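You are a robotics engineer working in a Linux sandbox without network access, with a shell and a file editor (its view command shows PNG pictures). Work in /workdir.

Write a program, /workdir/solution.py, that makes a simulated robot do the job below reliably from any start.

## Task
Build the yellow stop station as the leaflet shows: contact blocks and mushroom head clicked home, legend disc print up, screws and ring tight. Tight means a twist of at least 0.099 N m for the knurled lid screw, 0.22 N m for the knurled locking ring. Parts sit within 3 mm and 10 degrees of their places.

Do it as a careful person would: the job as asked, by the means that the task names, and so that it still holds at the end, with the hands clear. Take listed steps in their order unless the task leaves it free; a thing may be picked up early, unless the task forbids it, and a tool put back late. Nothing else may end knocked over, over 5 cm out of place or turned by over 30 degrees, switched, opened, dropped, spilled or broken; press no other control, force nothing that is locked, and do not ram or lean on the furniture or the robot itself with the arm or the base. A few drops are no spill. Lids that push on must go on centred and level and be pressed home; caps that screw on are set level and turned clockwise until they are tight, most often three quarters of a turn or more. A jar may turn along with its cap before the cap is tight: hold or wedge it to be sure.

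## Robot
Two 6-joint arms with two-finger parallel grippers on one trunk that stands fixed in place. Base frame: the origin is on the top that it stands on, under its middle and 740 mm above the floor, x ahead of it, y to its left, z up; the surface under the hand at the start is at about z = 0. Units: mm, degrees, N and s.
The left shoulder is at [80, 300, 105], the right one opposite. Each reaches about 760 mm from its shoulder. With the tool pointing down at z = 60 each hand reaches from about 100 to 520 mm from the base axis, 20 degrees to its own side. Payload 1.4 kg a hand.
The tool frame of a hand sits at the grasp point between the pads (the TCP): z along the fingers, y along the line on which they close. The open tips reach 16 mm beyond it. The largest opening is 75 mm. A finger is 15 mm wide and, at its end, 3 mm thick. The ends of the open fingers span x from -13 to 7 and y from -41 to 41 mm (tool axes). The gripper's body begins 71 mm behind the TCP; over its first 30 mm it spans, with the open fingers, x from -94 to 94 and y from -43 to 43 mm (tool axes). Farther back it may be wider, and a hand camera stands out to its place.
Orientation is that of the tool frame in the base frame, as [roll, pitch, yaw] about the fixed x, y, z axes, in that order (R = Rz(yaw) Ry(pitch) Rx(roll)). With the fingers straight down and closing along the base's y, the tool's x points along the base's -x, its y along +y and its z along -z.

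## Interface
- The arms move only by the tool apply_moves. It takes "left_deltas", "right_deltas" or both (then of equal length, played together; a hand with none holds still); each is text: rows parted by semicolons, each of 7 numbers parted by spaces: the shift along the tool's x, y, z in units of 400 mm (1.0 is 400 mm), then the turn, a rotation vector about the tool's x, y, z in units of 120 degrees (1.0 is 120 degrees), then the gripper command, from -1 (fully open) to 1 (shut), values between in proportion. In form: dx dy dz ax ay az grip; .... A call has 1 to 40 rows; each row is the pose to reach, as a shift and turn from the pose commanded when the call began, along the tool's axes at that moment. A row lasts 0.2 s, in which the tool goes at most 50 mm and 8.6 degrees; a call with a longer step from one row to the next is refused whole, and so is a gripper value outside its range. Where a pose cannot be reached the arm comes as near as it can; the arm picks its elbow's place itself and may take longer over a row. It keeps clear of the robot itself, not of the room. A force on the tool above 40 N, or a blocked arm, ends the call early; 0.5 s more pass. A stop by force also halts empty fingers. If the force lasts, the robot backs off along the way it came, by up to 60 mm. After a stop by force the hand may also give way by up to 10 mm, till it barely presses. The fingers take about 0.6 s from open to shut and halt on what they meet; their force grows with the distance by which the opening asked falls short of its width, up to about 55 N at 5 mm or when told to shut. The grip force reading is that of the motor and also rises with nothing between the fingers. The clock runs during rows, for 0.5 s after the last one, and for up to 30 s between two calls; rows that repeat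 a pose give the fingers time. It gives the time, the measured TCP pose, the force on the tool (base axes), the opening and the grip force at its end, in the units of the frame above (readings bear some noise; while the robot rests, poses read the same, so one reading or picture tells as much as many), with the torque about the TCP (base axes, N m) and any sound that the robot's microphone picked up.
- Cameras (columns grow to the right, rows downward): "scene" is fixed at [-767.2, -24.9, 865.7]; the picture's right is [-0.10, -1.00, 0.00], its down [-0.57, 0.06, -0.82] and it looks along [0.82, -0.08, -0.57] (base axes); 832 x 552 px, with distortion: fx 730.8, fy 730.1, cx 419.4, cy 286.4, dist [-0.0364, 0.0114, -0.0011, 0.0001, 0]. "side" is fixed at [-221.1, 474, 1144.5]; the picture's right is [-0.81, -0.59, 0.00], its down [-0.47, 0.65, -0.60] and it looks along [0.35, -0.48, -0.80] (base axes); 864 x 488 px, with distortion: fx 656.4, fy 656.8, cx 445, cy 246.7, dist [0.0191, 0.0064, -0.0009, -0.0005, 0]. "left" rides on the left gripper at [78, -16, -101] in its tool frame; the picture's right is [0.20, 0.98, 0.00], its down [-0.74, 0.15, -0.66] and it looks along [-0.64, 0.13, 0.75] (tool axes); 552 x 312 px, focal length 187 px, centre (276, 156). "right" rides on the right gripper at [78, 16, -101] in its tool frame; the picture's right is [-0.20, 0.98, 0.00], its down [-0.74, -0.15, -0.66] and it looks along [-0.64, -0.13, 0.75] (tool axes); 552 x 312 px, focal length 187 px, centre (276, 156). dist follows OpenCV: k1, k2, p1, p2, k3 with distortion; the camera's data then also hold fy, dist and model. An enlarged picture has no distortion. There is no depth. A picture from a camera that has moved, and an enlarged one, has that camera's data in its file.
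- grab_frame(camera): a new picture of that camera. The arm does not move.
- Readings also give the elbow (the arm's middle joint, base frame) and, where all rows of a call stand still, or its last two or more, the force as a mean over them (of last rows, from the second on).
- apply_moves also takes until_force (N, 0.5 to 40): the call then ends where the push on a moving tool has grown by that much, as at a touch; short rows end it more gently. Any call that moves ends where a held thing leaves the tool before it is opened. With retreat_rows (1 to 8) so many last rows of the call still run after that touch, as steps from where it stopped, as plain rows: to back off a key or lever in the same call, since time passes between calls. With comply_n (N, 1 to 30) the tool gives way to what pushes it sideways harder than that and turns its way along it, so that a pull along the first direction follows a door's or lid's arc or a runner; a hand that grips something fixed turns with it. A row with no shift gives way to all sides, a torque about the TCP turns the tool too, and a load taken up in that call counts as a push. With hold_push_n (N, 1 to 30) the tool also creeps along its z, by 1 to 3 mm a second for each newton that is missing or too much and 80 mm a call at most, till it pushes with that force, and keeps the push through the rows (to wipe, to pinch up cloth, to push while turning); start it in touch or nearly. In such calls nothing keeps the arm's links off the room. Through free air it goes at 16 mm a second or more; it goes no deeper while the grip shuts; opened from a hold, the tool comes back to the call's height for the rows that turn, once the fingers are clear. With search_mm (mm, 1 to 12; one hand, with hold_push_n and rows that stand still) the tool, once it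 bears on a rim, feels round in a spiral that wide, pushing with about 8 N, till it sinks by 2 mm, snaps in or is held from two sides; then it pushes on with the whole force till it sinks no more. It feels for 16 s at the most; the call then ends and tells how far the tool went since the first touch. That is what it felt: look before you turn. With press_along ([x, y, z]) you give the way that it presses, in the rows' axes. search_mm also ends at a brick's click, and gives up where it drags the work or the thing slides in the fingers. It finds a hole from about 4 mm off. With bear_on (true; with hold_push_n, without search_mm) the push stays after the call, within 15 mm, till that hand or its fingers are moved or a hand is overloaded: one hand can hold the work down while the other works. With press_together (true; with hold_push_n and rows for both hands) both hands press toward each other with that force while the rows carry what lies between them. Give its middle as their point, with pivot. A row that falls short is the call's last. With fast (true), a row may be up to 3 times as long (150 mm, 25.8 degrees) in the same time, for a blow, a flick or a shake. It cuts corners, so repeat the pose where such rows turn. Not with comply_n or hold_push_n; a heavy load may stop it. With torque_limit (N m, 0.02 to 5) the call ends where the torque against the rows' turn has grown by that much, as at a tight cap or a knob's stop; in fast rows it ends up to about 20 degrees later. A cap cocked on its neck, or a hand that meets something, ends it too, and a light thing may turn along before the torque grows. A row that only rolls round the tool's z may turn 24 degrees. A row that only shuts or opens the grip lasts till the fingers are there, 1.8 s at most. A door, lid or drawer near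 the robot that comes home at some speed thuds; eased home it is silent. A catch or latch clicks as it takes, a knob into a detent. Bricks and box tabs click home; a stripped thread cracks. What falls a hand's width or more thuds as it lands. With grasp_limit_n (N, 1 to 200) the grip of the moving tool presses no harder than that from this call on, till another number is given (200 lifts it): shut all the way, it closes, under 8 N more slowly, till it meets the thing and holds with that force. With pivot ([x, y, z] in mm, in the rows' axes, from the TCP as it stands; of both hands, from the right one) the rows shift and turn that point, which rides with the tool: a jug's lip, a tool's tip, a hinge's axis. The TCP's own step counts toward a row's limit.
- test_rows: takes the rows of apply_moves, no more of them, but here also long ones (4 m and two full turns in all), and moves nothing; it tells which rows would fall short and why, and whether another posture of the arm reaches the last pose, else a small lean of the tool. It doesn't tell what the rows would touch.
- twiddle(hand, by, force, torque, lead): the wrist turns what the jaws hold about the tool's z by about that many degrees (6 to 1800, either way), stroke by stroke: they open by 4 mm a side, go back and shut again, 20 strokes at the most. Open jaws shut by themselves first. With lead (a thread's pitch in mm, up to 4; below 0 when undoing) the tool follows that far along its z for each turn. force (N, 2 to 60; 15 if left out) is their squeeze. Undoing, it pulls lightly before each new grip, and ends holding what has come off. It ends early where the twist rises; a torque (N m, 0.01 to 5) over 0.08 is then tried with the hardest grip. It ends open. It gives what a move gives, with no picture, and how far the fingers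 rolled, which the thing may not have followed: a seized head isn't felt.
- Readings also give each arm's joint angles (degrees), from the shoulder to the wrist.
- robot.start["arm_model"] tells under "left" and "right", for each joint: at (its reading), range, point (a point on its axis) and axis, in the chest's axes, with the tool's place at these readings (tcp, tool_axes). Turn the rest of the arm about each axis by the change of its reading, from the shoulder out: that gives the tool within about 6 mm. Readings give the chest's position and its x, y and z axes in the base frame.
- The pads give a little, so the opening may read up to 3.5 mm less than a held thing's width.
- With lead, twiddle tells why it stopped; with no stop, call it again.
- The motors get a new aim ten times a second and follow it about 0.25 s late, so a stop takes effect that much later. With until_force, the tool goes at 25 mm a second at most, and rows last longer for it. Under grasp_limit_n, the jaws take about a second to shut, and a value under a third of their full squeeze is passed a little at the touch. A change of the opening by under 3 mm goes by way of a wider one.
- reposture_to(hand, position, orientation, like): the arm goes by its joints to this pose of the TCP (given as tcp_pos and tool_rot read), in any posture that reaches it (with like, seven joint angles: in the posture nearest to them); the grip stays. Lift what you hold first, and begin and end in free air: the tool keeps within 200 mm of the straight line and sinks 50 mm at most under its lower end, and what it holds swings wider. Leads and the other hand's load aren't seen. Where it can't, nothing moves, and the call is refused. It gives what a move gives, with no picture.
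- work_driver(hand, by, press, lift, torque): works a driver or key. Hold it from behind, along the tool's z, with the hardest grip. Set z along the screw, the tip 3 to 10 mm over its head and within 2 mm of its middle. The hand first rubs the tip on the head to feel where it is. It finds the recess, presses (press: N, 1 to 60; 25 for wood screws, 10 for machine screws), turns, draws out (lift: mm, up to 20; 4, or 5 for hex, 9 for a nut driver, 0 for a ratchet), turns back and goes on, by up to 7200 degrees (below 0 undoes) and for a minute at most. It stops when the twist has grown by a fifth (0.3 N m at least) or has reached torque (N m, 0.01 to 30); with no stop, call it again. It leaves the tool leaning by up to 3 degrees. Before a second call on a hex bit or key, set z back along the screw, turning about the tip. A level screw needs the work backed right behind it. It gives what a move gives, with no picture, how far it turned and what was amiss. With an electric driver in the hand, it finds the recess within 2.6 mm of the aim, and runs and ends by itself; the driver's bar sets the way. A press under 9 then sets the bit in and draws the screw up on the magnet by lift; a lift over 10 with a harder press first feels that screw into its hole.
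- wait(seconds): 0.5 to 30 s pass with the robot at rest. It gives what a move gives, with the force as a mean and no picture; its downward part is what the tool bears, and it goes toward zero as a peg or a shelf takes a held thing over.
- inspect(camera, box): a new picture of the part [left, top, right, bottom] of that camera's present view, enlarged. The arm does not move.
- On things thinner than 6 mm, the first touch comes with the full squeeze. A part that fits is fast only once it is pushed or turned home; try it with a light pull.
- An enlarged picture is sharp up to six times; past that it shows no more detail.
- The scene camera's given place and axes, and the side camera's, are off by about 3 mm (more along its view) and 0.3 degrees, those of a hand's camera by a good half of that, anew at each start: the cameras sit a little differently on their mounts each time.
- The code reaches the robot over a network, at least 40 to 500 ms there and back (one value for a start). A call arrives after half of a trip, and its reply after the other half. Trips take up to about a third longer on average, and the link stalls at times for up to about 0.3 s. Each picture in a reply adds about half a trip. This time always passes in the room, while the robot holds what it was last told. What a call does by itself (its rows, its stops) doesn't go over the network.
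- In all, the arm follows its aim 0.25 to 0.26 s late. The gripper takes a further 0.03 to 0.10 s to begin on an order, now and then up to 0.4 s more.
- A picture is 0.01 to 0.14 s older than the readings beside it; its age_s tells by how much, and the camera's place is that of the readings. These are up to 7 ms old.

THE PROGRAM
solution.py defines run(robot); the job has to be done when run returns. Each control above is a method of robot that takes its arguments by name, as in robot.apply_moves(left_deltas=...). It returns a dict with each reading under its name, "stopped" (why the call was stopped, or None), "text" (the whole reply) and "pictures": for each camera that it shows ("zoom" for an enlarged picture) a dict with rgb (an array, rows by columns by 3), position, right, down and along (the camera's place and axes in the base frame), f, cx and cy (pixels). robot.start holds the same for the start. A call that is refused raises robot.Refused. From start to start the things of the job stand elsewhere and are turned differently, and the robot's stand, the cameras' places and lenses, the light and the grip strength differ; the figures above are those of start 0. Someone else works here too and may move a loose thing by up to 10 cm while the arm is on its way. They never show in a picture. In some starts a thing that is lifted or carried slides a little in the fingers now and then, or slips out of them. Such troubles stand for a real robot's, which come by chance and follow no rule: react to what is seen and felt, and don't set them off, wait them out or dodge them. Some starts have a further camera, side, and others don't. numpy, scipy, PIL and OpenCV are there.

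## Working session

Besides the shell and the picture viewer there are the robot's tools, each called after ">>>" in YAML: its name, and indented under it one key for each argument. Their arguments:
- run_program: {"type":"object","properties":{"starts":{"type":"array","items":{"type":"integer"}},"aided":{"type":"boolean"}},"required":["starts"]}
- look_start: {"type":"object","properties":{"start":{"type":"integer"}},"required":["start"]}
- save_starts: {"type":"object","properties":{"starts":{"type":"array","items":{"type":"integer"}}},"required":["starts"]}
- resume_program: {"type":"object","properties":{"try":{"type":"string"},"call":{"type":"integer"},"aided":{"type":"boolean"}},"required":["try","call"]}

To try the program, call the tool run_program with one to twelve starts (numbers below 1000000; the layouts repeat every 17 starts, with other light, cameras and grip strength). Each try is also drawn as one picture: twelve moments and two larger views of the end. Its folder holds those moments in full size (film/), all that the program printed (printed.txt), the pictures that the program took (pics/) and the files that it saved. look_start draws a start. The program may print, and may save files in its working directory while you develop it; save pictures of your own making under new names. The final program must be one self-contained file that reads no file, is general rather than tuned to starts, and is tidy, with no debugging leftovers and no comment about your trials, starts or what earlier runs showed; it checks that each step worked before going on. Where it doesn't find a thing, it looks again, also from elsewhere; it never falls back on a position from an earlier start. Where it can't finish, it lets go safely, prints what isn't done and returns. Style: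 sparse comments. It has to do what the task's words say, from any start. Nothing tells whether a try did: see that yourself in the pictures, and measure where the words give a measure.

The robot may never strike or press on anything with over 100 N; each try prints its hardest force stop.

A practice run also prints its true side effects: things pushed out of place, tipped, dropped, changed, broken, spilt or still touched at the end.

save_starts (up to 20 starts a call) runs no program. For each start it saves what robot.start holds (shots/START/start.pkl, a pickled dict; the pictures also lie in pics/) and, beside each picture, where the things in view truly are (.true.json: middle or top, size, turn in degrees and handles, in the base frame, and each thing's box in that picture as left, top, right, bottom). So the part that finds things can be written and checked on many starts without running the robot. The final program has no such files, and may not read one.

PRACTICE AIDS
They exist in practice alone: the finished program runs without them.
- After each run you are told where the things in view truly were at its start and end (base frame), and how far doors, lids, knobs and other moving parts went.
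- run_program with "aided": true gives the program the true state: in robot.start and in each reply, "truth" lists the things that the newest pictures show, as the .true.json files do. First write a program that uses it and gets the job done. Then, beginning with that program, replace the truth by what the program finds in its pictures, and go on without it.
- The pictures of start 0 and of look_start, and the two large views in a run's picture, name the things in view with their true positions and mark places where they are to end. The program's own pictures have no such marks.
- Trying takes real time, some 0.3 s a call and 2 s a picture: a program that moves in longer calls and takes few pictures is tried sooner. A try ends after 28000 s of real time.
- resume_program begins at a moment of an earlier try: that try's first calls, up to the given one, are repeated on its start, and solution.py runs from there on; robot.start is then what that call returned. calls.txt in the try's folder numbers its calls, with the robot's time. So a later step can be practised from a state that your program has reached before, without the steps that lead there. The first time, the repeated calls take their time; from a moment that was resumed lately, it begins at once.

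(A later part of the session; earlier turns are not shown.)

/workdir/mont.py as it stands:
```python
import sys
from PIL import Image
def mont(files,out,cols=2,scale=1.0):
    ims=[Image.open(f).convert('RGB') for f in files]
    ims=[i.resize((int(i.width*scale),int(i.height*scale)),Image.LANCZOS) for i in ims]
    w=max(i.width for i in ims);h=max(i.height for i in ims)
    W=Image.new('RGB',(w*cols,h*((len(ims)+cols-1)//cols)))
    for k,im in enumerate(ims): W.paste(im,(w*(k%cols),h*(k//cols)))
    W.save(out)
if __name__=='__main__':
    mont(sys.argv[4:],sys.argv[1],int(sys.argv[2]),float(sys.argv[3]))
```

```bash
cd /workdir && cat src/e_arm.py src/f_kinds.py
```

```text
# ---------------------------------------------------------------------------------------------- the arms

SLACK = np.array([0.33, 0.5, 0.62, 0.47, 0.48, 0.42])  # how far friction lets each joint lag its command
STIFFNESS = np.radians([80, 80, 80, 10, 10, 10])  # N m a degree
ROCK = SLACK * [1, 1, -1, 1, 1, 1]
DRIFT = np.diag(np.square([0.5, 0.5, 0.5, 0.15, 0.15, 0.15]))  # what the arm's model leaves unexplained
PLAY = np.square([[0.12]])


def eased(length):
    """Shares of a way, one a row, that start and end gently and never step more than 1 / length."""
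    rows = int(np.ceil(length + 1.5 * np.sqrt(min(length, 4)) + 0.2))
    speed = np.minimum(np.minimum(np.arange(1, rows + 1), np.arange(rows, 0, -1)), 3.0)
    return np.cumsum(speed) / speed.sum()


class Arm(Camera):
    """An arm with its hand camera. Poses are true ones; joint angles are those that the motors read."""

    def __init__(self, world, side):
        super().__init__(world, side, (1.7, 1.7, 5, 0.2, 0.2, 0.2))
        self.offsets, self.stand = self.belief.add([1.5, 1.2, 1.5, 2.5, 2.5, 3.5]), self.belief.add([10, 8, 7])
        self.sag, self.play, self.drift = self.belief.add([0.2]), self.belief.add([0.12]), self.belief.add(np.zeros(6))
        self.belief.fade(self.drift, 0, DRIFT)
        self.joints, self.grip, self.load = None, -1.0, None
        self.read(world.robot.start)
        self.command = forward(side, self.joints)
        self.bracket = inv(self.command) @ self.given

    def read(self, reply):
        self.reply = reply
        axes = Rotation.from_euler("xyz", reply[self.name + "_tool_rot"], degrees=True).as_matrix()
        joints = inverse(self.name, frame(axes, reply[self.name + "_tcp_pos"]))
        if self.joints is not None:
            self.belief.fade(self.drift, np.exp(-abs(joints - self.joints).sum() / 60 - 0.02), DRIFT)
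            self.belief.fade(self.play, 0.3, PLAY)
        self.joints, self.gap = joints, reply[self.name + "_finger_gap"]

    def errors(self, q):
        x = self.belief.mean
        return x[self.offsets] + x[self.play] * np.eye(6)[0] + x[self.sag] * self.lever(q)

    @staticmethod
    def lever(q):
        return np.sin(np.radians(q[..., 1:2])) * 2 * np.eye(6)[1]

    def pose_at(self, q):
        x = self.belief.mean
        return shift(*x[self.stand]) @ forward(self.name, q + self.errors(q)) @ twist(x[self.drift])

    def joints_for(self, pose):
        x = self.belief.mean
        q = inverse(self.name, shift(*-x[self.stand]) @ pose @ inv(twist(x[self.drift])))
        return q - self.errors(q)

    @property
    def pose(self):
        return self.pose_at(self.joints)

    @property
    def eye(self):
        return self.pose @ self.bracket @ twist(self.belief.mean[self.mount])

    def terms(self, pose, hand=None):
        if hand is self:
            return super().terms(pose)
        J = -jacobian(self.name, self.joints + self.errors(self.joints),
                      shift(*-self.belief.mean[self.stand]) @ pose)
        return super().terms(pose) + [
            (self.offsets, J), (self.play, J[:, :1]), (self.sag, J @ self.lever(self.joints)[:, None]),
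            (self.stand, -np.eye(6, 3) @ pose[:3, :3].T), (self.drift, -adjoint(inv(pose) @ self.pose))]

    def shoot(self, low, high, most=6.0):
        view = super().shoot(low, high, most)
        self.joints = inverse(self.name, self.given @ inv(self.bracket))
        return view

    def find_fingers(self):
        """Measures how the camera sits on the hand."""
        model, terms = finger_model(self.gap), self.terms(self.pose, self)
        view = self.shoot_at(move(self.pose, [(6, s * self.gap / 2, z) for s in (1, -1) for z in (12, -25)]), 12)
        fit = Fit(view, model, inv(self.eye) @ self.pose, self.belief.predict(terms))
        debug_fit(self, view, None, fit, fit.support > 0.7)  #dbg
        if fit.support > 0.7:
            self.belief.update(terms, fit)
        return fit.support > 0.7

    def send(self, path, **options):
        """Commands joint angles, one set a row. Tells whether all rows were played."""
        for k in range(0, len(path), 40):
            poses = forward(self.name, np.array(path[k:k + 40]))
            rows = [np.r_[untwist(inv(self.command) @ M) / np.repeat([400, 120], 3), self.grip] for M in poses]
            text = ";".join(" ".join(f"{v:.6f}" for v in row) for row in rows)
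            self.read(self.world.robot.apply_moves(**{self.name + "_deltas": text}, **options))
            self.command = poses[-1]
            if self.reply["stopped"] or "out of reach" in self.reply["text"]:
                debug_stop(self)  #dbg
                self.command = forward(self.name, self.joints)
                return False
        return True

    @property
    def commanded(self):
        return inverse(self.name, self.command)

    def rows_along(self, path, speed=1.0):
        """Rows along densely spaced joint angles, each joint commanded ahead by its friction."""
        poses = forward(self.name, path)
        steps = np.maximum(norm(np.diff(poses[:, :3, 3], axis=0), axis=1) / 38,
                           norm(np.diff(poses[:, :3, :3], axis=0), axis=(1, 2)) / 0.15)
        way = np.r_[0, np.cumsum(np.maximum(steps, abs(np.diff(path, axis=0)).max(1) / 9) / speed + 1e-9)]
        rows = np.stack([np.interp(eased(way[-1]) * way[-1], way, angles) for angles in path.T], 1)
        return rows + SLACK * np.tanh(np.diff(rows, axis=0, prepend=path[:1]) / 0.05)

    def line(self, start, end):
        path = self.joints_for(np.array([blend(start, end, share) for share in np.linspace(0, 1, 12)]))
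        if np.isnan(path).any():
            raise Trouble("a pose is out of reach")
        return np.clip(path, LOWEST + 0.8, HIGHEST - 0.8)

    def glide(self, *poses, speed=0.4, **options):
        """Moves the tool along straight lines through the poses."""
        rows = [self.rows_along(self.line(a, b), speed) for a, b in zip((self.pose,) + poses, poses)]
        return self.send(np.concatenate(rows), **options)

    def settle(self, pose, rows=12):
        """Rocks the joints about a nearby pose, less and less, so that friction leaves them in its middle."""
        goal = np.clip(self.joints_for(pose), LOWEST + 1, HIGHEST - 1)
        swing = np.linspace(1.7, 0.7, rows) * (-1)**np.arange(rows)
        if self.send(goal + np.r_[swing, 0][:, None] * ROCK):
            self.command = forward(self.name, goal + 0.5 * (self.joints - goal))

    def travel(self, goal, gap=None):
        """Goes round whatever is in the way to a pose or to joint angles, with the fingers at a gap."""
        goal = self.joints_for(goal) if np.ndim(goal) == 2 else goal
        if np.isnan(goal).any():
            raise Trouble("a pose is out of reach")
        load = move(self.load.local, self.load.kind.balls) if self.load else ()
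        path = Space(self.world, self).route(np.clip(goal, LOWEST + 1, HIGHEST - 1), self.gap, load)
        if not self.send(self.rows_along(path, 0.7 if self.load else 1.0)):
            raise Trouble("the arm was stopped on its way")
        self.command = forward(self.name, self.joints + np.clip(self.commanded - self.joints, -2 * SLACK, 2 * SLACK))
        if gap is not None:
            self.open(gap)

    def sink(self, pose, speed=12.0):
        """Moves slowly to a pose with rocking joints, so that what the hand holds can find its own way."""
        path, rows = self.line(self.pose, pose), 4 + int(norm((pose - self.pose)[:3, 3]) / (0.2 * speed))
        shares = np.minimum(np.arange(1, rows + 1) / (rows - 3), 1)
        path = np.stack([np.interp(shares, np.linspace(0, 1, len(path)), angles) for angles in path.T], 1)
        path += 0.5 * SLACK * np.tanh((path[-1] - path[0]) / 0.3)
        return self.send(np.r_[path + 0.9 * (-1)**np.arange(rows)[:, None] * ROCK, path[-1:]])

    def press(self, point, force):
        """Presses straight down on a point that the tool already bears on, then lets up."""
        J = jacobian(self.name, self.joints + self.errors(self.joints), shift(*point - self.belief.mean[self.stand]))
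        start, lead = self.commanded, -force / 1000 * np.degrees(J[2]) / STIFFNESS
        lead += SLACK * np.tanh(lead)
        shares = np.r_[np.linspace(0.12, 1, 8), 1, 1][:, None]
        self.send(np.clip(start + shares * (self.joints + lead - start), LOWEST, HIGHEST))
        heard = self.reply["text"]
        log("  press", force, "F", self.reply.get(self.name + "_mean force"), "z %.1f" % self.pose[2, 3], sounds(self.reply))  #dbg
        self.send(np.linspace(self.commanded, self.joints + 0.15 * lead, 4)[1:])
        return heard

    def open(self, gap):
        grip = float(np.clip(1 - gap / 37.5, -1, 1))
        if grip != self.grip:
            self.grip = grip
            self.send([self.commanded])

    def shut(self, force=200):
        self.grip = 1.0
        self.send([self.commanded], grasp_limit_n=force)
# ---------------------------------------------------------------------------------------------- kinds of things

TIP = 14.1  # how far the fingertips reach beyond the tool point
Body = collections.namedtuple("Body", "pose half corner ball")
Grasp = collections.namedtuple("Grasp", "pose width cost skew")  # skew: how far the closing jaws can turn the part
ROUGH = 4.0  # the cost of a grasp that only serves to fetch or turn a part


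def slab(x0, x1, y0, y1, z0, z1, corner=0.0, at=np.eye(4)):
    low, high = np.array([x0, y0, z0]), np.array([x1, y1, z1])
    return Body(at @ shift(*(low + high) / 2), (high - low) / 2, corner, 0)


def post(radius, z0, z1, at=np.eye(4)):
    return slab(-radius, radius, -radius, radius, z0, z1, radius, at)


def carried(bodies, pose):
    return [body._replace(pose=pose @ body.pose) for body in bodies]


def pinch(height, azimuth, lean):
    """A tool pose with the pads over the origin and their lowest corner at a height."""
    drop = 3 * np.cos(np.radians(lean)) + 6 * abs(np.sin(np.radians(lean)))
    return shift(z=height + drop) @ turn("z", azimuth) @ turn("y", 180 - lean) @ shift(z=3 - TIP)


def pinches(width, height, azimuths=(0,), rest=np.eye(4), cost=0.0, skew=0):
    return [Grasp(inv(rest) @ pinch(height, azimuth, lean), width, cost, skew)
            for azimuth in azimuths for lean in (-35, -25, -12, 0, 12, 22, 32, 40, 46, 50)]


class Kind:
    """fold: in how many turns about z it looks the same. rests: the ways in which it can lie on the table."""

    def __init__(self, name, solids, bodies, fold=1, grasps=(), rests=(np.eye(4),)):
        self.name, self.model, self.bodies, self.grasps, self.rests = name, Model(solids), bodies, grasps, rests
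        self.turns, self.round = turn("z", np.arange(fold) * 360 / fold), fold > 2
        balls = []
        for pose, half, corner, _ in bodies if grasps else []:
            grid = np.array(list(itertools.product(*(np.linspace(-h, h, 2 + int(h / 8)) for h in half))))
            grid[:, :2] *= np.minimum(1, (corner or 1e3) / (norm(grid[:, :2], axis=1, keepdims=True) + 1e-9))
            balls += list(move(pose, grid))
        self.balls = np.array(balls)


def block_kind(colour):
    flat = shift(-20, 0, 5.8) @ turn("y", 90)
    grasps = pinches(33.6, 28) + pinches(33.6, 31, cost=0.4) + pinches(11.6, 24, (90,), cost=ROUGH, skew=15)
    grasps += pinches(33.6, 2, (0, 180), flat, ROUGH)
    return Kind(colour + " block", block_solids(colour), [slab(-6, 6, -17, 17, 0, 40), slab(-3, 3, -4, 4, 40, 43.5)],
                2, grasps, (np.eye(4), flat))


def grommet_kind():
    flat = shift(-9.6, 0, 7.55) @ turn("y", 90)
    grasps = pinches(21, 10, skew=15) + pinches(15, 4, (90,), cost=ROUGH, skew=15)
    grasps += pinches(21, 2, (0, 180), flat, ROUGH, 15)
    return Kind("grommet", grommet_solids(), [slab(-7.5, 7.5, -10.5, 10.5, 0, 19)], 2, grasps, (np.eye(4), flat))


def screw_kind():
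    flat = shift(-6.8, 0, 7.7) @ turn("y", 90)
    grasps = pinches(15.4, 2, (0, 180), flat, skew=60) + pinches(3.4, 2, (0, 180), shift(33) @ flat, ROUGH + 2, 60)
    return Kind("screw", screw_solids(), [post(7.7, 0, 13.7), post(1.7, -33.6, 0)], 24, grasps, (flat,))


def base_kind():
    half = [slab(-37, 37, 33.2, 36, 10, 42), slab(34.2, 37, -36, 36, 10, 42)]
    half += [post(5.3, 10, 47.5, shift(28, y)) for y in (27, -27)]
    return Kind("base", base_solids(), [slab(-70, 70, -60, 60, 0, 10)] + half + carried(half, turn("z", 180)), 2)


def leaflet_kind():
    board = shift(y=-96) @ turn("x", -30)
    wall = slab(-900, 900, 85, 400, 0, 900)
    return Kind("leaflet", [box(-210, 210, 0, 3, 0, 303, "white").moved(board)],
                [slab(-215, 215, -3, 170, -100, 308, at=board), wall])


RED_BLOCK, GREEN_BLOCK, GROMMET, SCREW = block_kind("red"), block_kind("green"), grommet_kind(), screw_kind()
BASE, LEAFLET = base_kind(), leaflet_kind()
LID = Kind("lid", lid_solids(), [slab(-37, 37, -36, 36, 0, 34), post(10.3, 34, 48.3), post(5, 48.3, 59.5)], 2,
           pinches(20.6, 36.5, range(0, 180, 15)))
DISC = Kind("legend disc", disc_solids(), [post(28.3, 0, 2)], 24, pinches(56.6, -3.5))
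RING = Kind("ring", ring_solids(), [post(15.7, 0, 10)], 24, pinches(31.3, 2.5))
HEAD = Kind("mushroom head", head_solids(), [post(11.2, 0, 10.2), post(19.1, 10.2, 21.5)], 24, pinches(38.2, 8))
HOLDER = Kind("holder", holder_solids(), [slab(-80, 80, -20, 20, 0, 18), post(16, 18, 35, shift(45))])
```

```bash
cd /workdir && cat src/g_planning.py src/h_job.py
```

```text
# ---------------------------------------------------------------------------------------------- planning

# Balls that cover an arm: the link that carries each, its place there and its radius.
ARM_BALLS = np.array([
    (0, 0, 0, -60, 42), (1, 0, 0, 0, 50), (1, 0, 0, 90, 40), (1, 0, 0, 180, 40), (2, 0, 0, 0, 52), (2, 45, 0, 55, 50),
    (2, 120, 0, 60, 36), (2, 180, 0, 60, 36), (3, 0, 0, 0, 44), (4, 0, 0, 0, 42), (4, 0, 0, 55, 42),
    (6, -44, 0, -120, 41), (6, 84, 16, -107, 22), (6, 25, 8, -107, 14), (6, 55, 12, -107, 14)]
    + [(6, x, y, -80, 23) for x in (-76, -44, -12) for y in (-30, 0, 30)])
FINGER_BALLS = np.array([(x, r + inner, z, r) for z, front, back, count, inner, r in (
    (12.6, 4.7, -4.7, 3, 0, 1.5), (6, 4.3, -9.5, 3, 0, 2), (-2, 3.6, -15.5, 3, 0, 2.6), (-12, 2.8, -23.5, 4, 0.5, 3.6),
    (-25, 0, -35, 3, 0.5, 6.5), (-42, -3, -50, 3, 0.5, 11), (-58, -7, -65, 3, 0.5, 14))
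    for x in np.linspace(front, back, count)])
MAST = [post(60, 0, 50), post(48, 50, 110), post(32, 0, 520, shift(z=90) @ turn("y", -21))]
HOME, TUCKED = np.array([0.0, -15, 100, 68, 90, 0]), np.array([0.0, -27, 119, 66, 90, 0])
FAR = 20.0


def arm_balls(arm, q, gap, load=()):
    """Centres and radii of the balls that cover an arm in some postures, and the points that it carries."""
    frames = shift(*arm.belief.mean[arm.stand]) @ links(arm.name, q + arm.errors(q))
    places = np.c_[ARM_BALLS[:, 1:4] * [1, 1 if arm.name == "right" else -1, 1], np.ones(len(ARM_BALLS))]
    centres = [np.einsum("nsij,sj->nsi", frames[:, ARM_BALLS[:, 0], :3], places)]
    finger = FINGER_BALLS[:, :3] + np.reshape(gap, (-1, 1, 1)) * [0, 0.5, 0]
    centres += [move(frames[:, 6], points) for points in (finger, finger * [1, -1, 1], np.reshape(load, (-1, 3)))]
    return np.concatenate(centres, 1), np.r_[ARM_BALLS[:, 4], np.tile(FINGER_BALLS[:, 3], 2), np.ones(len(load))]


class Space:
    """The room that one arm has to move in."""

    def __init__(self, world, arm, without=()):
        self.arm, other = arm, world.other(arm)
        centres, radii = arm_balls(other, other.joints[None], other.gap)
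        bodies = MAST + [Body(shift(*c), np.zeros(3), 0, r + 10) for c, r in zip(centres[0], radii) if r > 4]
        for thing in world.known():
            if thing.hand is not arm and thing not in without:
                bodies += carried(thing.bodies, thing.pose)
        poses, self.half, self.corner, self.ball = (np.array(column) for column in zip(*bodies))
        self.centres, self.axes = poses[:, :3, 3], poses[:, :3, :3]

    def distance(self, centres, radii):
        """From each ball to the nearest body, up to FAR."""
        bound = norm(self.half, axis=1) + self.ball + FAR
        squares = (centres**2).sum(1)[:, None] - 2 * centres @ self.centres.T + (self.centres**2).sum(1)
        i, j = np.nonzero(squares < (bound + radii[:, None])**2)
        d = abs(np.einsum("ni,nij->nj", centres[i] - self.centres[j], self.axes[j])) - self.half[j]
        flat = d[:, :2] + self.corner[j, None]
        d = np.c_[norm(np.maximum(flat, 0), axis=1) + np.minimum(flat.max(1), 0) - self.corner[j], d[:, 2]]
        gaps = np.full(len(centres), FAR)
        np.minimum.at(gaps, i, norm(np.maximum(d, 0), axis=1) + np.minimum(d.max(1), 0) - self.ball[j] - radii[i])
        return gaps

    def clearance(self, q, gap, load=()):
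        gap, gaps = np.broadcast_to(gap, len(q)), [np.zeros(0)]
        for k in range(0, len(q), 100):
            centres, radii = arm_balls(self.arm, q[k:k + 100], gap[k:k + 100], load)
            own = norm(centres[:, 11:, None] - centres[:, None, :4], axis=3) - radii[11:, None] - radii[:4]
            centres, radii = centres[:, 2:], radii[2:]
            room = self.distance(centres.reshape(-1, 3), np.tile(radii, len(centres))).reshape(len(centres), -1)
            gaps.append(np.minimum(np.minimum(room, centres[..., 2] - radii).min(1), own.min((1, 2))))
        return np.concatenate(gaps)

    def strain(self, ways, gap):
        """How awkward each way is; a way is a few tool poses, the first one at the work. inf if it can't be gone."""
        q = self.arm.joints_for(ways)
        margin = np.minimum(q - np.maximum(LOWEST, [-180, -180, 20, -180, 0, -180]), HIGHEST - q).min((0, 2))
        cost, k = np.full(len(margin), np.inf), np.flatnonzero(margin > 2)
        gap, clear = np.broadcast_to(gap, len(margin)), np.full(len(margin), FAR)
        for step in q:
            clear[k] = np.minimum(clear[k], self.clearance(step[k], gap[k]))
            k = k[clear[k] > 0.7]
        cost[k] = 4 * np.exp(-margin[k] / 5) + 3 * np.exp(-clear[k] / 1.5) + ((q[0, k, 4:] - [90, 0])**2) @ [2e-4, 3e-5]
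        return cost

    def route(self, goal, gap, load=()):
        """Densely spaced joint angles from where the arm is to the goal."""
        start, rng = self.arm.joints, np.random.default_rng(0)
        ends = self.clearance(np.array([start, goal]), gap, load)
        lifts = [[q + share * (HOME - q) * [0, 1, 1, 1, 1, 0] for share in (0, 0.15, 0.3, 0.6, 1)] for q in (start, goal)]
        detours = [(a, b) for a in lifts[0] for b in lifts[1]]
        detours.sort(key=lambda via: abs(np.diff([start, *via, goal], axis=0))[:, :4].sum())
        for _ in range(150):
            scatter = rng.normal(size=(2, 6)) * [15, 15, 15, 20, 15, 25] * rng.random()
            detours.append(np.clip([lift[rng.integers(5)] for lift in lifts] + scatter, LOWEST + 20, HIGHEST - 3))
        best, best_path = -np.inf, None
        for via in detours:
            corners = np.array([start, *via, goal])
            path = np.concatenate([np.linspace(a, b, 1 + int(abs((b - a) * [1, 1, 1, 1, 0.6, 0.3]).max() / 1.2), False)
                                   for a, b in zip(corners, corners[1:])] + [[goal]])
            tips = forward(self.arm.name, path)[:, :3, 3]
            wanted = np.minimum(ends[:, None] - 1 + 0.12 * norm(tips - tips[[0, -1], None], axis=2), 14).min(0)
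            spare = (self.clearance(path, gap, load) - wanted).min()
            if spare > best:
                best, best_path = spare, path
            if spare >= 0:
                break
        if best < -4 or ends[1] < -2:
            raise Trouble("there is no free way for the arm")
        return best_path


def approach(poses, rise=12.0, back=30.0):
    return np.stack([poses, shift(z=rise / 2) @ poses, shift(z=rise) @ poses, shift(z=rise) @ poses @ shift(z=-back)])


def leaning(poses):
    return np.degrees(np.arctan2(-poses[..., 2, 0], -poses[..., 2, 2]))


def skewed(tools, degrees, up):
    """Tool poses turned about the vertical through the pads, and raised."""
    pads = (tools @ shift(z=TIP - 3))[..., :3, 3].T
    return shift(z=up) @ shift(*pads) @ turn("z", degrees) @ shift(*-pads) @ tools


def opening(grasp, skew=0):
    return min(grasp.width + 10 + abs(skew) / 4, 75)


Place = collections.namedtuple("Place", "pose release entry clear lean force")
MAKESHIFTS = [(skew, up) for skew in range(-60, 61, 5) for up in (0, 1.5, 3)]


def grasp_costs(space, kind, poses, place=None, makeshift=None):
    """For each pose of a part, each of its grasps and each of its like turns, the cost of holding it so."""
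    skew, up = makeshift or (0, 0)
    tools = poses[:, None, None] @ kind.turns @ np.array([g.pose for g in kind.grasps])[:, None]
    cost = 12 * abs(tools[..., 2, 1]) + [[g.cost / 2 + abs(skew) / 6 + up if g.skew >= abs(skew) else np.inf]
                                         for g in kind.grasps]
    gaps = np.zeros(cost.shape) + [[g.width + 5 if place else opening(g, skew)] for g in kind.grasps]
    usable = (abs(tools[..., 2, 1]) < (0.55 if makeshift else 0.1)) & (tools[..., 2, 2] < -0.5)
    usable &= cost < (ROUGH / 2 if place else np.inf)
    if place:
        cost += np.square((leaning(tools) - place.lean) / 20)
        ways = approach(shift(z=place.release) @ tools[usable], place.clear - place.release, 0)
    else:
        cost += np.square((leaning(tools) - 10) / 50)
        ways = approach(skewed(tools[usable], skew, up))
    cost[usable] += space.strain(ways, gaps[usable])
    return np.where(usable, cost, np.inf)


def free_spots(world, thing, count=6):
    """Places on the table, well apart, where a part can be set down."""
    hull = ConvexHull(world.ground).equations
    grid = np.stack(np.meshgrid(np.arange(60, 520, 12.0), np.arange(-500, 500, 12.0), [14.0]), -1).reshape(-1, 3)
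    grid = grid[(grid[:, :2] @ hull[:, :2].T + hull[:, 2]).max(1) < -15]
    size = norm(move(thing.kind.rests[0], thing.kind.balls)[:, :2], axis=1).max()
    space = Space(world, world.arms[0], [thing])
    room = space.distance(grid, np.full(len(grid), size + 15)) + 15
    reach = np.array([norm((grid - SHOULDER[arm.name])[:, :2], axis=1) for arm in world.arms])
    merit = np.where(room > 6, room - abs(reach - 270).min(0) / 8, -np.inf)
    spots = []
    for bonus in [-reach.max(0) / 3] + [0] * (count - 1):
        if merit.max() > -np.inf:
            spots.append(grid[(merit + bonus).argmax(), :2])
            merit[norm(grid[:, :2] - spots[-1], axis=1) < 90] = -np.inf
    return spots


def next_move(world, thing, places):
    """The first move on the cheapest way to one of the places: arm, grasp, skew, and a place or a pose on the table."""
    kind, spaces, station = thing.kind, [Space(world, arm, [thing]) for arm in world.arms], world.station.pose
    for variants in ([None], MAKESHIFTS):
        picks = np.array([[grasp_costs(space, kind, thing.pose[None], None, v)[0] for space in spaces] for v in variants])
        if picks.min() < 6:
            break
    ends = np.array([[grasp_costs(space, kind, (station @ place.pose)[None], place)[0].min(1)
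                      + norm(station[:3, 3] - SHOULDER[space.arm.name]) / 100 for space in spaces] for place in places])
    total, targets = picks.min((0, 3)) + ends, list(places)
    if total.min() > ends.min() + 7:
        poses = np.array([shift(*spot) @ turn("z", yaw) @ rest for spot in free_spots(world, thing) for rest in kind.rests
                          for yaw in np.arange(0, 360 / len(kind.turns) if rest[2, 2] > 0.9 else 360, 22.5)])
        holds = np.stack([grasp_costs(space, kind, poses).min(2) for space in spaces], 1)
        hops = (holds[:, None] + holds).min((2, 3)) + norm(poses[:, None, :2, 3] - poses[:, :2, 3], axis=2) / 300
        rest = (holds + ends.min(0)).min((1, 2))
        for _ in range(2):
            rest = np.minimum(rest, (hops + rest + 5).min(1))
        rest += norm(poses[:, :2, 3] - thing.pose[:2, 3], axis=1) / 300
        total, targets = np.r_[total, picks.min((0, 3)) + holds + rest[:, None, None] + 5], targets + list(poses)
    if total.min() == np.inf:
        raise Trouble(f"no grasp brings the {kind.name} to its place")
    target, arm, index = np.unravel_index(total.argmin(), total.shape)
    variant, like = np.unravel_index(picks[:, arm, index].argmin(), picks[:, arm, index].shape)
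    grasp = kind.grasps[index]._replace(pose=kind.turns[like] @ kind.grasps[index].pose)
    log("  plan", kind.name, world.arms[arm].name, "total %.1f" % total.min(), "direct" if target < len(places) else targets[target][:3, 3], "lean %.0f" % leaning(thing.pose @ grasp.pose), "w", grasp.width, grasp.cost, variants[variant], "tilt %.2f" % (thing.pose @ grasp.pose)[2, 1])  #dbg
    return world.arms[arm], grasp, variants[variant] or (0, 0), targets[target]
# ---------------------------------------------------------------------------------------------- the job

SLOTS = [Place(shift(x, 0, 13.9), 0, 6.1, 50, 12, 14) for x in (-17, 0, 17)]
NOTCHES = [Place(shift(x, 0, 23.4), 11.5, 18.6, 37, 12, 10) for x in (-35.6, 35.6)]
LID_PLACE = Place(shift(z=43), 0, 5, 22, 12, 15)
HOLES = [Place(shift(s * 28, s * 27, 77), 14, 33.6, 42, 20, 0) for s in (1, -1)]
DISC_PLACE = Place(shift(z=77), 5.5, 14.3, 33, 12, 0)
RING_PLACE = Place(shift(z=79), 2, 12.3, 31, 5, 0)
HEAD_PLACE = Place(shift(z=91), 0, 11.5, 19, 12, 20)


class World:
    def __init__(self, robot):
        self.robot, self.belief, self.things, self.station = robot, Belief(), [], None
        self.arms = [Arm(self, side) for side in ("right", "left")]
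        self.fixed = [Camera(self, name) for name in ("scene", "side") if name in robot.start["pictures"]]
        self.ground = [SHOULDER[arm.name][:2] for arm in self.arms] + [np.zeros(2)]

    def known(self):
        return [thing for thing in self.things if thing.anchor is not None]

    def other(self, arm):
        return self.arms[arm is self.arms[0]]


def park(arm):
    """Tucks an arm in and swings it as far aside as there is room."""
    goals = TUCKED + np.arange(30, -31, -6)[:, None] * np.eye(6)[0] * np.sign(SHOULDER[arm.name][1])
    goal = goals[Space(arm.world, arm).clearance(goals, arm.gap).argmax()]
    if abs(arm.joints - goal).max() > 7:
        arm.travel(goal)


def take(arm, thing, tool):
    """Notes that the shut fingers have drawn the part between them."""
    seen = inv(arm.pose) @ thing.pose @ tool
    local = shift(z=TIP - 3) @ twist(untwist(shift(z=3 - TIP) @ seen @ shift(z=TIP - 3)) * [1, 0, 1, 0, 1, 0])
    A = adjoint(tool @ shift(z=TIP - 3))
    thing.put(local @ shift(z=3 - TIP) @ inv(tool), A @ np.diag(np.square([0.7, 0.3, 0.7, 0.7, 2, 1.0])) @ A.T, arm)
    arm.load = thing


def pick(world, arm, thing, grasp, makeshift):
    def goal(stage=0):
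        return approach(skewed(thing.pose @ grasp.pose, *makeshift))[stage]

    park(world.other(arm))
    arm.travel(goal(3), opening(grasp, makeshift[0]))
    if not arm.look(thing, border=20):
        raise Trouble(f"the {thing.kind.name} is not where it was")
    arm.glide(goal(2))
    for _ in range(3):
        arm.settle(goal(2), 8)
        if not arm.look(thing):
            raise Trouble(f"the {thing.kind.name} is not where it was")
        if norm((arm.pose - goal(2))[:2, 3]) < 1.0:
            break
    for _ in range(2):
        arm.glide(goal(), speed=0.15)
        log("  at grasp", untwist(inv(goal()) @ arm.pose))  #dbg
        if abs((arm.pose - goal())[2, 3]) < 1.0:
            break
    arm.shut()
    log("  shut", arm.gap, grasp.width, arm.reply[arm.name + "_grasp_force"])  #dbg
    take(arm, thing, grasp.pose)
    arm.glide(*approach(arm.pose)[2:])
    if not arm.look(thing):
        raise Trouble(f"the {thing.kind.name} is not in the hand")


def let_go(arm, gap):
    thing, pose = arm.load, arm.load.pose
    arm.open(gap)
    thing.put(pose, spread(pose, 1, 1, 1, 2))
    arm.load = None


def set_down(world, arm, thing, pose):
    def goal(stage=0):
        return approach(pose @ inv(thing.local))[stage]

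    pose = min(pose @ thing.kind.turns, key=lambda M: Space(world, arm).strain(approach(M @ inv(thing.local))[:, None], arm.gap + 10)[0])
    arm.travel(goal(3))
    arm.look(thing)
    arm.glide(goal(2))
    arm.sink(goal())
    let_go(arm, arm.gap + 12)
    flat = thing.pose.copy()
    flat[2, 3] = pose[2, 3]
    flat = shift(*flat[:3, 3] - pose[:3, 3]) @ pose
    thing.put(flat, spread(flat, 2, 0.2, 0.1, 3))
    arm.glide(*approach(arm.pose)[2:])
    arm.look(thing, border=20)


def offer(world, arm, thing, place):
    """Brings the held part in line with its place, just above where it enters. Gives the tool pose for any height."""
    def goal(height):
        return world.station.pose @ shift(z=height) @ place.pose @ like @ inv(thing.local)

    tools = world.station.pose @ shift(z=place.release) @ place.pose @ thing.kind.turns @ inv(thing.local)
    cost = Space(world, arm).strain(approach(tools, place.clear - place.release, 0), arm.gap + 5)
    if cost.min() == np.inf:
        raise Trouble(f"the {thing.kind.name} can't be put in as it is held")
    like = thing.kind.turns[cost.argmin()]
    arm.travel(goal(place.clear + 3))
    arm.settle(goal(place.clear + 3), 6)
    if not arm.look(world.station, thing, border=12):
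        raise Trouble("the station is not seen")
    arm.glide(goal(place.clear), goal(place.entry + 5), speed=0.2)
    for _ in range(8):
        arm.settle(goal(place.entry + 4))
        thing.loosen(np.diag(np.square([0.05, 0.05, 0.05, 0.1, 0.1, 0.1])))
        if not arm.look(world.station, thing):
            raise Trouble("the station is not seen")
        miss = untwist(inv(world.station.pose @ place.pose @ like) @ thing.pose @ shift(z=thing.model.points[:, 2].min()))
        log("  miss", miss)  #dbg
        if norm(miss[:2]) < 0.6 and abs(miss[3:]).max() < 1.2:
            break
    return goal


def seat_of(world, thing, place):
    return untwist(inv(world.station.pose @ place.pose) @ thing.pose @ min(thing.kind.turns, key=lambda M: -np.trace(inv(world.station.pose @ place.pose) @ thing.pose @ M)))


def fetch(world, thing, places):
    """Picks a part up so that it can go into one of the places, by way of the table if need be."""
    for _ in range(5):
        arm, grasp, makeshift, target = next_move(world, thing, places)
        pick(world, arm, thing, grasp, makeshift)
        if isinstance(target, Place):
            return arm, target
        set_down(world, arm, thing, target)
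    raise Trouble(f"the {thing.kind.name} can't be grasped as it has to be")


def join(world, thing, place):
    station, solids = world.station, world.station.model.solids
    if thing.kind is LID:
        solids = [solids[0], box(-37, 37, -36, 36, 10, 43, "black", weight=0)]
        station.loosen(spread(station.pose, 0.5, 1, 0.5, 0.5))
    station.model = Model(solids + [solid.moved(place.pose) for solid in thing.model.solids])
    station.bodies = station.bodies + carried(thing.bodies, place.pose)
    station.loosen(spread(station.pose, 0.3, 0, 0, 0.3))
    world.things.remove(thing)


def meet(world, arm):
    """Learns the arm's errors by looking at the station from several sides."""
    arm.find_fingers()
    arm.open(40)
    arm.find_fingers()
    centre = world.station.pose[:3, 3]
    out = centre - SHOULDER[arm.name]
    bearing = np.degrees(np.arctan2(out[1], out[0]))
    for yaw, lean, height in ((0, 25, 150), (60, 15, 115), (-60, 15, 115), (0, 35, 100)):
        pose = shift(*centre + [0, 0, height]) @ turn("z", bearing + yaw) @ turn("y", 180 - lean)
        if Space(world, arm).strain(pose[None, None], arm.gap)[0] < np.inf:
            arm.travel(pose)
            arm.look(world.station, border=25)


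def sweep(world, arm, axis, height, gap):
    """The widest clockwise turn that a hand can make about an upright axis, as azimuths."""
    azimuths = np.arange(180, -180, -3.0)
    tools = np.array([axis @ pinch(height, azimuth, 0) for azimuth in azimuths])
    free = Space(world, arm).strain(np.stack([tools, shift(z=8) @ tools]), gap) < 4
    order = np.roll(np.arange(len(free)), -free.argmin())
    runs = [list(run) for ok, run in itertools.groupby(order, free.__getitem__) if ok]
    return np.unwrap(azimuths[max(runs, key=len)], period=360) if runs else []
```

```bash
cd /workdir && cat src/z_debug.py dev/x2.py dev/stub.py dev/tplan.py build.py dev/env.sh; ls runs runs/014_start12
```

```text
import pickle, time, os
from PIL import Image
np.set_printoptions(precision=2, suppress=True, linewidth=220)
DBG = dict(n=0, log=None, save=True)
def log(*a):
    if DBG['log'] is None: DBG['log'] = open('log.txt', 'w', buffering=1)
    print(*a, file=DBG['log'])
def overlay(view, fit):
    im = (255 * (view.rgb / 255.)**0.7).astype(np.uint8); o = fit.outline
    if len(o.points):
        ok = (o.strength * np.exp(-0.5 * (o.misses(fit.pose) / 1.5)**4)).max(1) if hasattr(o, 'found') else np.zeros(len(o.points))
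        for (x, y), s in zip(np.round(o.pixels(fit.pose)).astype(int), ok):
            if 0 <= y < im.shape[0] and 0 <= x < im.shape[1]: im[y, x] = (0, 255, 0) if s > 0.4 else (255, 0, 255)
    return im
def debug_fit(cam, view, thing, fit, good, loose=False):
    DBG['n'] += 1; name = thing.kind.name if thing else 'fingers'
    log('  fit%03d' % DBG['n'], cam.name, name + ('(held)' if thing and thing.hand else ''), ('ok' if good else 'BAD')+' LOOSE'*int(loose), 's=%.2f z=%.1f len=%d' % (fit.support, fit.surprise, fit.length), untwist(inv(fit.guess) @ fit.pose))
    if DBG['save']:
        os.makedirs('fits', exist_ok=True); im = overlay(view, fit)
        cv2.putText(im, '%d %s %.2f' % (DBG['n'], name, fit.support), (3, 14), 0, 0.5, (255, 0, 0), 1)
        Image.fromarray(im).save('fits/%03d.jpg' % DBG['n'], quality=92, subsampling=0)
def debug_stop(arm):
    log('  STOP', arm.name, arm.reply['clock'], arm.reply['stopped'], [l for l in arm.reply['text'].split('\n') if 'reach' in l], arm.reply[arm.name + '_contact_force'])
def sounds(r):
    return [l for l in r['text'].split('\n') if not l.startswith(('left', 'right', 'clock', 'chest'))]
import sys, types
class Counting:
    def __init__(s, robot): s.r = robot; s.n = 0; s.start = robot.start; s.Refused = robot.Refused
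    def __getattr__(s, k):
        f = getattr(s.r, k)
        def g(**a):
            s.n += 1; s.last = f(**a); return s.last
        return g
class _P(pickle.Pickler):
    def persistent_id(s, o):
        if isinstance(o, Counting): return ('robot',)
        if isinstance(o, (Kind, Place, type, types.FunctionType)):
            for k, v in globals().items():
                if v is o and (k.isupper() or getattr(v, '__module__', 0) == Kind.__module__): return ('g', k)
                if isinstance(v, list) and k.isupper():
                    for i, u in enumerate(v):
                        if u is o: return ('l', k, i)
def checkpoint(w, name, *extra):
    n = w.robot.n
    with open('ck_%d.pkl' % n, 'wb') as f: _P(f).dump((w, n, extra))
    log('CHECKPOINT', n, name, 't=%.0f' % w.robot.last['clock'] if 'clock' in w.robot.last else '')
def restore(robot):
    class U(pickle.Unpickler):
        def persistent_load(s, p): return robot if p[0] == 'robot' else globals()[p[1]] if p[0] == 'g' else globals()[p[1]][p[2]]
    w, robot.n, extra = U(open(open('/workdir/dev/resume.txt').read().strip(), 'rb')).load()
    return (w,) + extra
exec(open('/workdir/dev/stub.py').read())
def layout_of(robot):
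    t=[t for t in robot.start['truth'] if 'base' in t['name']][0]
    L=pickle.load(open('/workdir/dev/layouts.pkl','rb'))
    return min(L,key=lambda k:norm(np.subtract([u for u in L[k] if 'base' in u['name']][0]['centre'],t['centre'])))
def tell(arm,what):
    log('  >>',what,'t=%.0f'%arm.reply['clock'],'F',arm.reply[arm.name+'_contact_force'],'T',arm.reply[arm.name+'_ft_torque'],'gap',arm.gap,sounds(arm.reply))
def first(w,k): return [t for t in w.things if t.kind is k][0]
def x_block(w,kind,pl):
    th=first(w,kind);arm,pl=fetch(w,th,[pl]);goal=offer(w,arm,th,pl)
    arm.sink(goal(-2));tell(arm,'sunk');log('  seat',seat_of(w,th,pl))
    arm.press(th.pose[:3,3],pl.force);log('  seat',seat_of(w,th,pl))
    arm.look(w.station,th);log('  seat',seat_of(w,th,pl))
    let_go(arm,arm.gap+7);arm.glide(shift(z=25)@arm.pose);arm.look(w.station,th);log('  seat',seat_of(w,th,pl));join(w,th,pl);tell(arm,'done')
def x_grommet(w,pl,push):
    th=first(w,GROMMET);arm,pl=fetch(w,th,[pl]);goal=offer(w,arm,th,pl)
    arm.sink(goal(pl.release));tell(arm,'sunk');log('  seat',seat_of(w,th,pl))
    let_go(arm,arm.gap+7);M=arm.pose;arm.glide(shift(z=22)@arm.pose);th.loosen(spread(th.pose,0,8,0,0));arm.look(w.station,th);log('  seat',seat_of(w,th,pl))
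    if push:
        arm.open(4);arm.settle(shift(z=5)@M);arm.sink(shift(z=-5)@M);arm.press(th.pose[:3,3],15);arm.glide(shift(z=22)@M);th.loosen(spread(th.pose,0,2,0,0));arm.look(w.station,th);log('  seat',seat_of(w,th,pl))
    join(w,th,pl);tell(arm,'done')
def x_screw(w):
    th=first(w,SCREW);arm,pl=fetch(w,th,HOLES[:1]);checkpoint(w,'holding screw',arm,th,pl);goal=offer(w,arm,th,pl)
    for c in w.fixed: c.look(w.station,th)
    log('  seat',seat_of(w,th,pl))
    arm.sink(goal(pl.release));tell(arm,'sunk');log('  seat',seat_of(w,th,pl));arm.look(w.station,th);log('  seat',seat_of(w,th,pl))
    let_go(arm,arm.gap+10);arm.glide(*approach(arm.pose)[2:]);th.loosen(spread(th.pose,0,8,0,0));arm.look(w.station,th);log('  seat',seat_of(w,th,pl));tell(arm,'done')
    checkpoint(w,'screw in',arm,th,pl)
    for c in w.fixed: c.look(w.station,th)
    return arm,th,pl
def x_turn(w,arm,th,pl,grip_at,width,force,limit,n):
    h=lambda:seat_of(w,th,pl)[2]
    axis=lambda:w.station.pose@pl.pose
    az=sweep(w,arm,axis(),grip_at+h(),width+8);log('sweep',az[0],az[-1])
    tool=lambda a,up=0:axis()@pinch(grip_at+up,a,0)
    if not arm.load:
        park(w.other(arm));arm.travel(tool(az[0],h()+15)@turn('y',-0),width+9);arm.look(w.station,th);arm.glide(tool(az[0],h()))
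    for k in range(n):
        up=h();arm.settle(tool(az[0],up),6);arm.shut(force);tell(arm,'shut')
        path=arm.joints_for(np.array([tool(a,up-2) for a in az]));ok=arm.send(arm.rows_along(path,1.2),torque_limit=limit)
        tell(arm,'stroke');log('   lag',arm.commanded-arm.joints,'roll',arm.joints[5],path[-1,5],[ (t['centre'],t['yaw']) for t in arm.reply.get('truth',[]) if th.kind.name[-4:] in t['name'] and t['centre'][2]>50])
        arm.open(width+9);j=abs(path[:,5]-arm.joints[5]).argmin();back=arm.joints_for(np.array([tool(a,up) for a in az[:max(j,1)+1][::-1]]));arm.send(arm.rows_along(back,1.3))
        th.loosen(spread(th.pose,.3,2,.3,0));arm.look(w.station,th);log('  seat',seat_of(w,th,pl))
        if not ok: checkpoint(w,'stopped',arm,th,pl)
        if not ok and h()<0.7: break
def run(robot):
    robot=Counting(robot)
    w=World(robot);populate(w,layout_of(robot))
    for a in w.arms: park(a)
    meet(w,w.arms[0])
    x_block(w,LID,LID_PLACE);checkpoint(w,'lid')
    arm,th,pl=x_screw(w)
    x_turn(w,w.arms[0],th,pl,4,15.4,20,0.15,8)
    for c in w.fixed: c.look(w.station,th)
KINDS={'stop station base':BASE,'stop station lid':LID,'red block':RED_BLOCK,'green block':GREEN_BLOCK,'cable grommet':GROMMET,'knurled lid screw':SCREW,'knurled locking ring':RING,'mushroom head':HEAD,'legend disc':DISC,'screw holder':HOLDER,'stop station leaflet':LEAFLET}
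def true_pose(t,kind):
    c=np.array(t['centre'],float)
    if kind is SCREW:
        R=turn('z',t['yaw'])@turn('x',90);c=c+R[:3,:3]@[0,0,10];return shift(c[0],c[1],7.7)@turn('z',t['yaw']-90)@turn('y',90)
    return shift(c[0],c[1],30 if kind is DISC else 0)@turn('z',t['yaw'])
def populate(w,layout):
    for t in pickle.load(open('/workdir/dev/layouts.pkl','rb'))[layout]:
        k=KINDS[t['name']];th=Thing(w.belief,k);P=true_pose(t,k);th.put(P,spread(P,1,.2,.1,1));w.things.append(th);w.ground.append(P[:2,3])
        if k is BASE: w.station=th
exec(open('/workdir/dev/sol.py').read());exec(open('/workdir/dev/stub.py').read())
import sys
log=print
class R: pass
def merge(w,th,pl):
    s=w.station;s.bodies=s.bodies+carried(th.bodies,pl.pose);w.things.remove(th)
for s in map(int,sys.argv[1:]):
    r=R();r.start=pickle.load(open(f'/workdir/shots/{s}/start.pkl','rb'));w=World(r);populate(w,s%17);w.belief.mean[w.arms[0].stand]=[float(os.environ.get('DX',0)),0,0];t0=time.time()
    for a in w.arms: a.joints=HOME+[-40 if a.name=='right' else 40,0,0,0,0,0]
    print('== layout',s,w.station.pose[:2,3])
    steps=[(RED_BLOCK,SLOTS[::2]),(GREEN_BLOCK,SLOTS[1:2]),(RED_BLOCK,SLOTS[::2]),(GROMMET,NOTCHES),(GROMMET,NOTCHES),(LID,[LID_PLACE]),(SCREW,HOLES),(SCREW,HOLES),(DISC,[DISC_PLACE]),(RING,[RING_PLACE]),(HEAD,[HEAD_PLACE])]
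    used=[];out=[]
    for kind,places in steps:
        th=[t for t in w.things if t.kind is kind][0];places=[p for p in places if not any(p is u for u in used)];o=kind.name[:5]
        for k in range(5):
            try:
                L=[];log=lambda *a:L.append(a);arm,g,sk,tg=next_move(w,th,places)
            except Trouble as e: o+=' FAIL@'+str(th.pose[:2,3]);tg=places[0];break
            o+=' %s%s/%s%s'%(arm.name[0],L[0][3][6:],L[0][5][5:],('*' if g.cost>=ROUGH else '')+(str(sk)+L[0][-1] if any(sk) else ''))
            if isinstance(tg,Place): break
            th.put(tg,np.eye(6))
        used.append(tg);merge(w,th,tg if isinstance(tg,Place) else places[0]);out.append(o)
    print('  ',' | '.join(out),'%.0fs'%(time.time()-t0))
import sys,glob,re
final='final' in sys.argv
files=sorted(glob.glob('/workdir/src/[a-y]_*.py'))
extra=[a for a in sys.argv[1:] if a.endswith('.py')]
text='\n\n'.join(open(f).read().rstrip('\n')+'\n' for f in files+([] if final else ['/workdir/src/z_debug.py'])+extra)
if final: text=''.join(l for l in text.splitlines(True) if not l.rstrip().endswith('#dbg'))
open('/workdir/dev/sol.py' if 'lib' in sys.argv else '/workdir/solution.py','w').write(text)
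if 'lib' not in sys.argv and not final and not extra: open('/workdir/dev/sol.py','w').write(text)
compile(text,'solution','exec');print(len(text.splitlines()),'lines')
export OMP_NUM_THREADS=1 OPENBLAS_NUM_THREADS=1 MALLOC_MMAP_THRESHOLD_=400000000 MALLOC_TRIM_THRESHOLD_=800000000 PYTHONPATH=$PYTHONPATH:/workdir/dev:/workdir
runs:
002_start1
003_start1
004_start14
004_start6
005_start15
005_start4
005_start9
006_start12
006_start3
006_start9
007_start12
007_start4
007_start9
008_start4
009_start12
011_start4
012_start4
013_start3
014_start12

runs/014_start12:
calls.txt
ck_52.pkl
film
film.png
fits
log.txt
pics
printed.txt
solution.py
```

View /workdir/runs/014_start12/film.png

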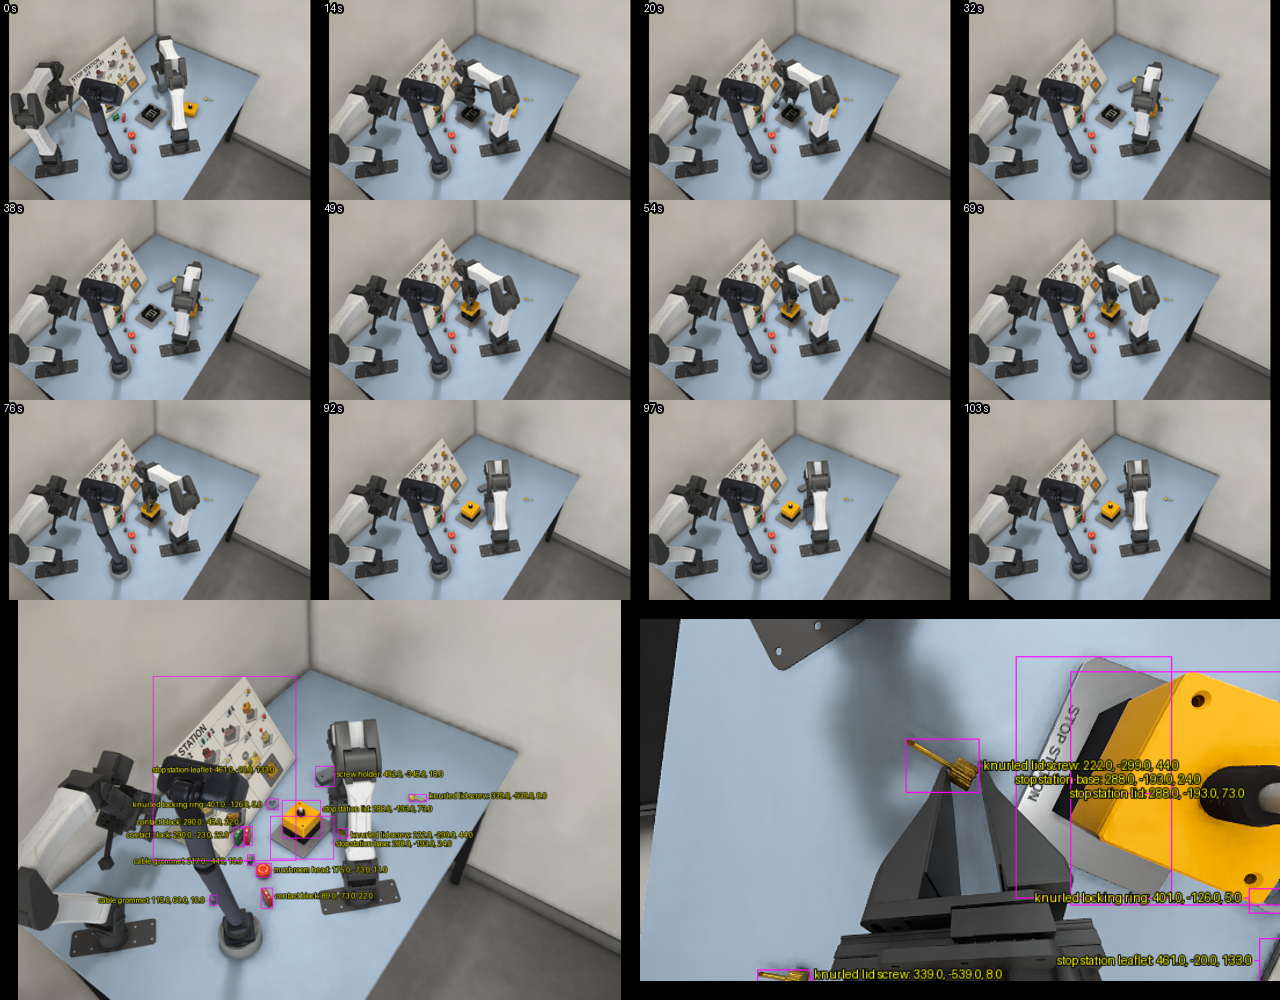

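```bash
cd /workdir && head -12 runs/014_start12/calls.txt | cut -c1-300; head -20 runs/014_start12/log.txt; ls runs/014_start12/film; cat runs/014_start12/printed.txt | head; . dev/env.sh; python3 mont.py /tmp/a.png 2 1 runs/014_start12/film/$(ls runs/014_start12/film | head -1) runs/014_start12/film/$(ls runs/014_start12/film | sed -n 2p) shots/12/pics/*side.png shots/12/pics/*left.png
```

```text
1 2.9 s apply_moves
2 5.6 s apply_moves
3 5.7 s inspect
4 6.8 s apply_moves
5 7.0 s inspect
6 10.4 s apply_moves
7 10.5 s inspect
8 14.2 s apply_moves
9 14.3 s inspect
10 19.9 s apply_moves
11 20.1 s inspect
12 23.7 s apply_moves
  fit001 right fingers ok s=0.93 z=2.3 len=185 [ 4.41  3.59 -2.09 -0.15  0.09  0.  ]
  fit002 right fingers ok s=0.92 z=0.4 len=207 [-0.01  0.01  0.03 -0.04  0.04  0.03]
  fit003 right base ok s=0.89 z=1.8 len=789 [-2.29 11.76  8.88  3.09 -0.51 -4.54]
  fit004 right base ok s=0.88 z=1.4 len=822 [ 0.35 -2.37 -0.48 -0.54 -0.46  0.06]
  fit005 right base ok s=0.95 z=1.2 len=866 [-1.32  0.11 -0.43  0.09  0.18  0.02]
  fit006 right base ok s=0.92 z=1.5 len=599 [-0.87 -0.8   0.96  0.02  0.23 -0.01]
  plan lid right total 2.9 direct lean 12 w 20.6 0.0 None tilt 0.00
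  fit007 right lid ok s=0.88 z=1.9 len=437 [-0.55  3.54 -0.29  0.41 -0.09 -0.04]
  fit008 right lid ok s=0.87 z=1.1 len=406 [ 0.16 -0.05  0.11  0.24 -0.12  0.05]
  fit009 right lid ok s=0.88 z=1.3 len=400 [ 0.16 -0.45  0.01  0.14 -0.09  0.12]
  fit010 right lid ok s=0.89 z=0.7 len=405 [-0.04 -0.05  0.07  0.09 -0.04  0.01]
  at grasp [ 0.69  1.5   0.34 -0.01  0.09 -0.11]
  shut 21.2 20.6 57.3
  fit011 right lid(held) ok s=0.90 z=0.8 len=374 [-0.25  0.05  0.05  0.51 -0.27  0.06]
  fit012 right base ok s=0.79 z=0.4 len=283 [-0.17 -0.2   0.06 -0.    0.06 -0.01]
  fit013 right lid(held) ok s=0.90 z=0.7 len=376 [ 0.1   0.08  0.02  0.08 -0.1   0.07]
  fit014 right base ok s=0.89 z=0.7 len=189 [ 0.4  -0.12  0.03  0.    0.01 -0.1 ]
  fit015 right lid(held) ok s=0.93 z=0.8 len=375 [ 0.11  0.03  0.01 -0.   -0.07 -0.02]
  miss [ 1.37  0.78  7.79  0.23 -0.36 -0.02]
  fit016 right base ok s=0.87 z=0.6 len=205 [-0.35  0.06 -0.   -0.01  0.02  0.05]
00_0s.png
01_14s.png
02_20s.png
03_32s.png
04_38s.png
05_49s.png
06_54s.png
07_69s.png
08_76s.png
09_92s.png
10_97s.png
11_103s.png
Traceback (most recent call last):
  File "solution.py", line 1278, in run
    arm,th,pl=x_screw(w)
              ~~~~~~~^^^
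  File "solution.py", line 1249, in x_screw
    th=first(w,SCREW);arm,pl=fetch(w,th,HOLES[:1]);checkpoint(w,'holding screw',arm,th,pl);goal=offer(w,arm,th,pl)
```

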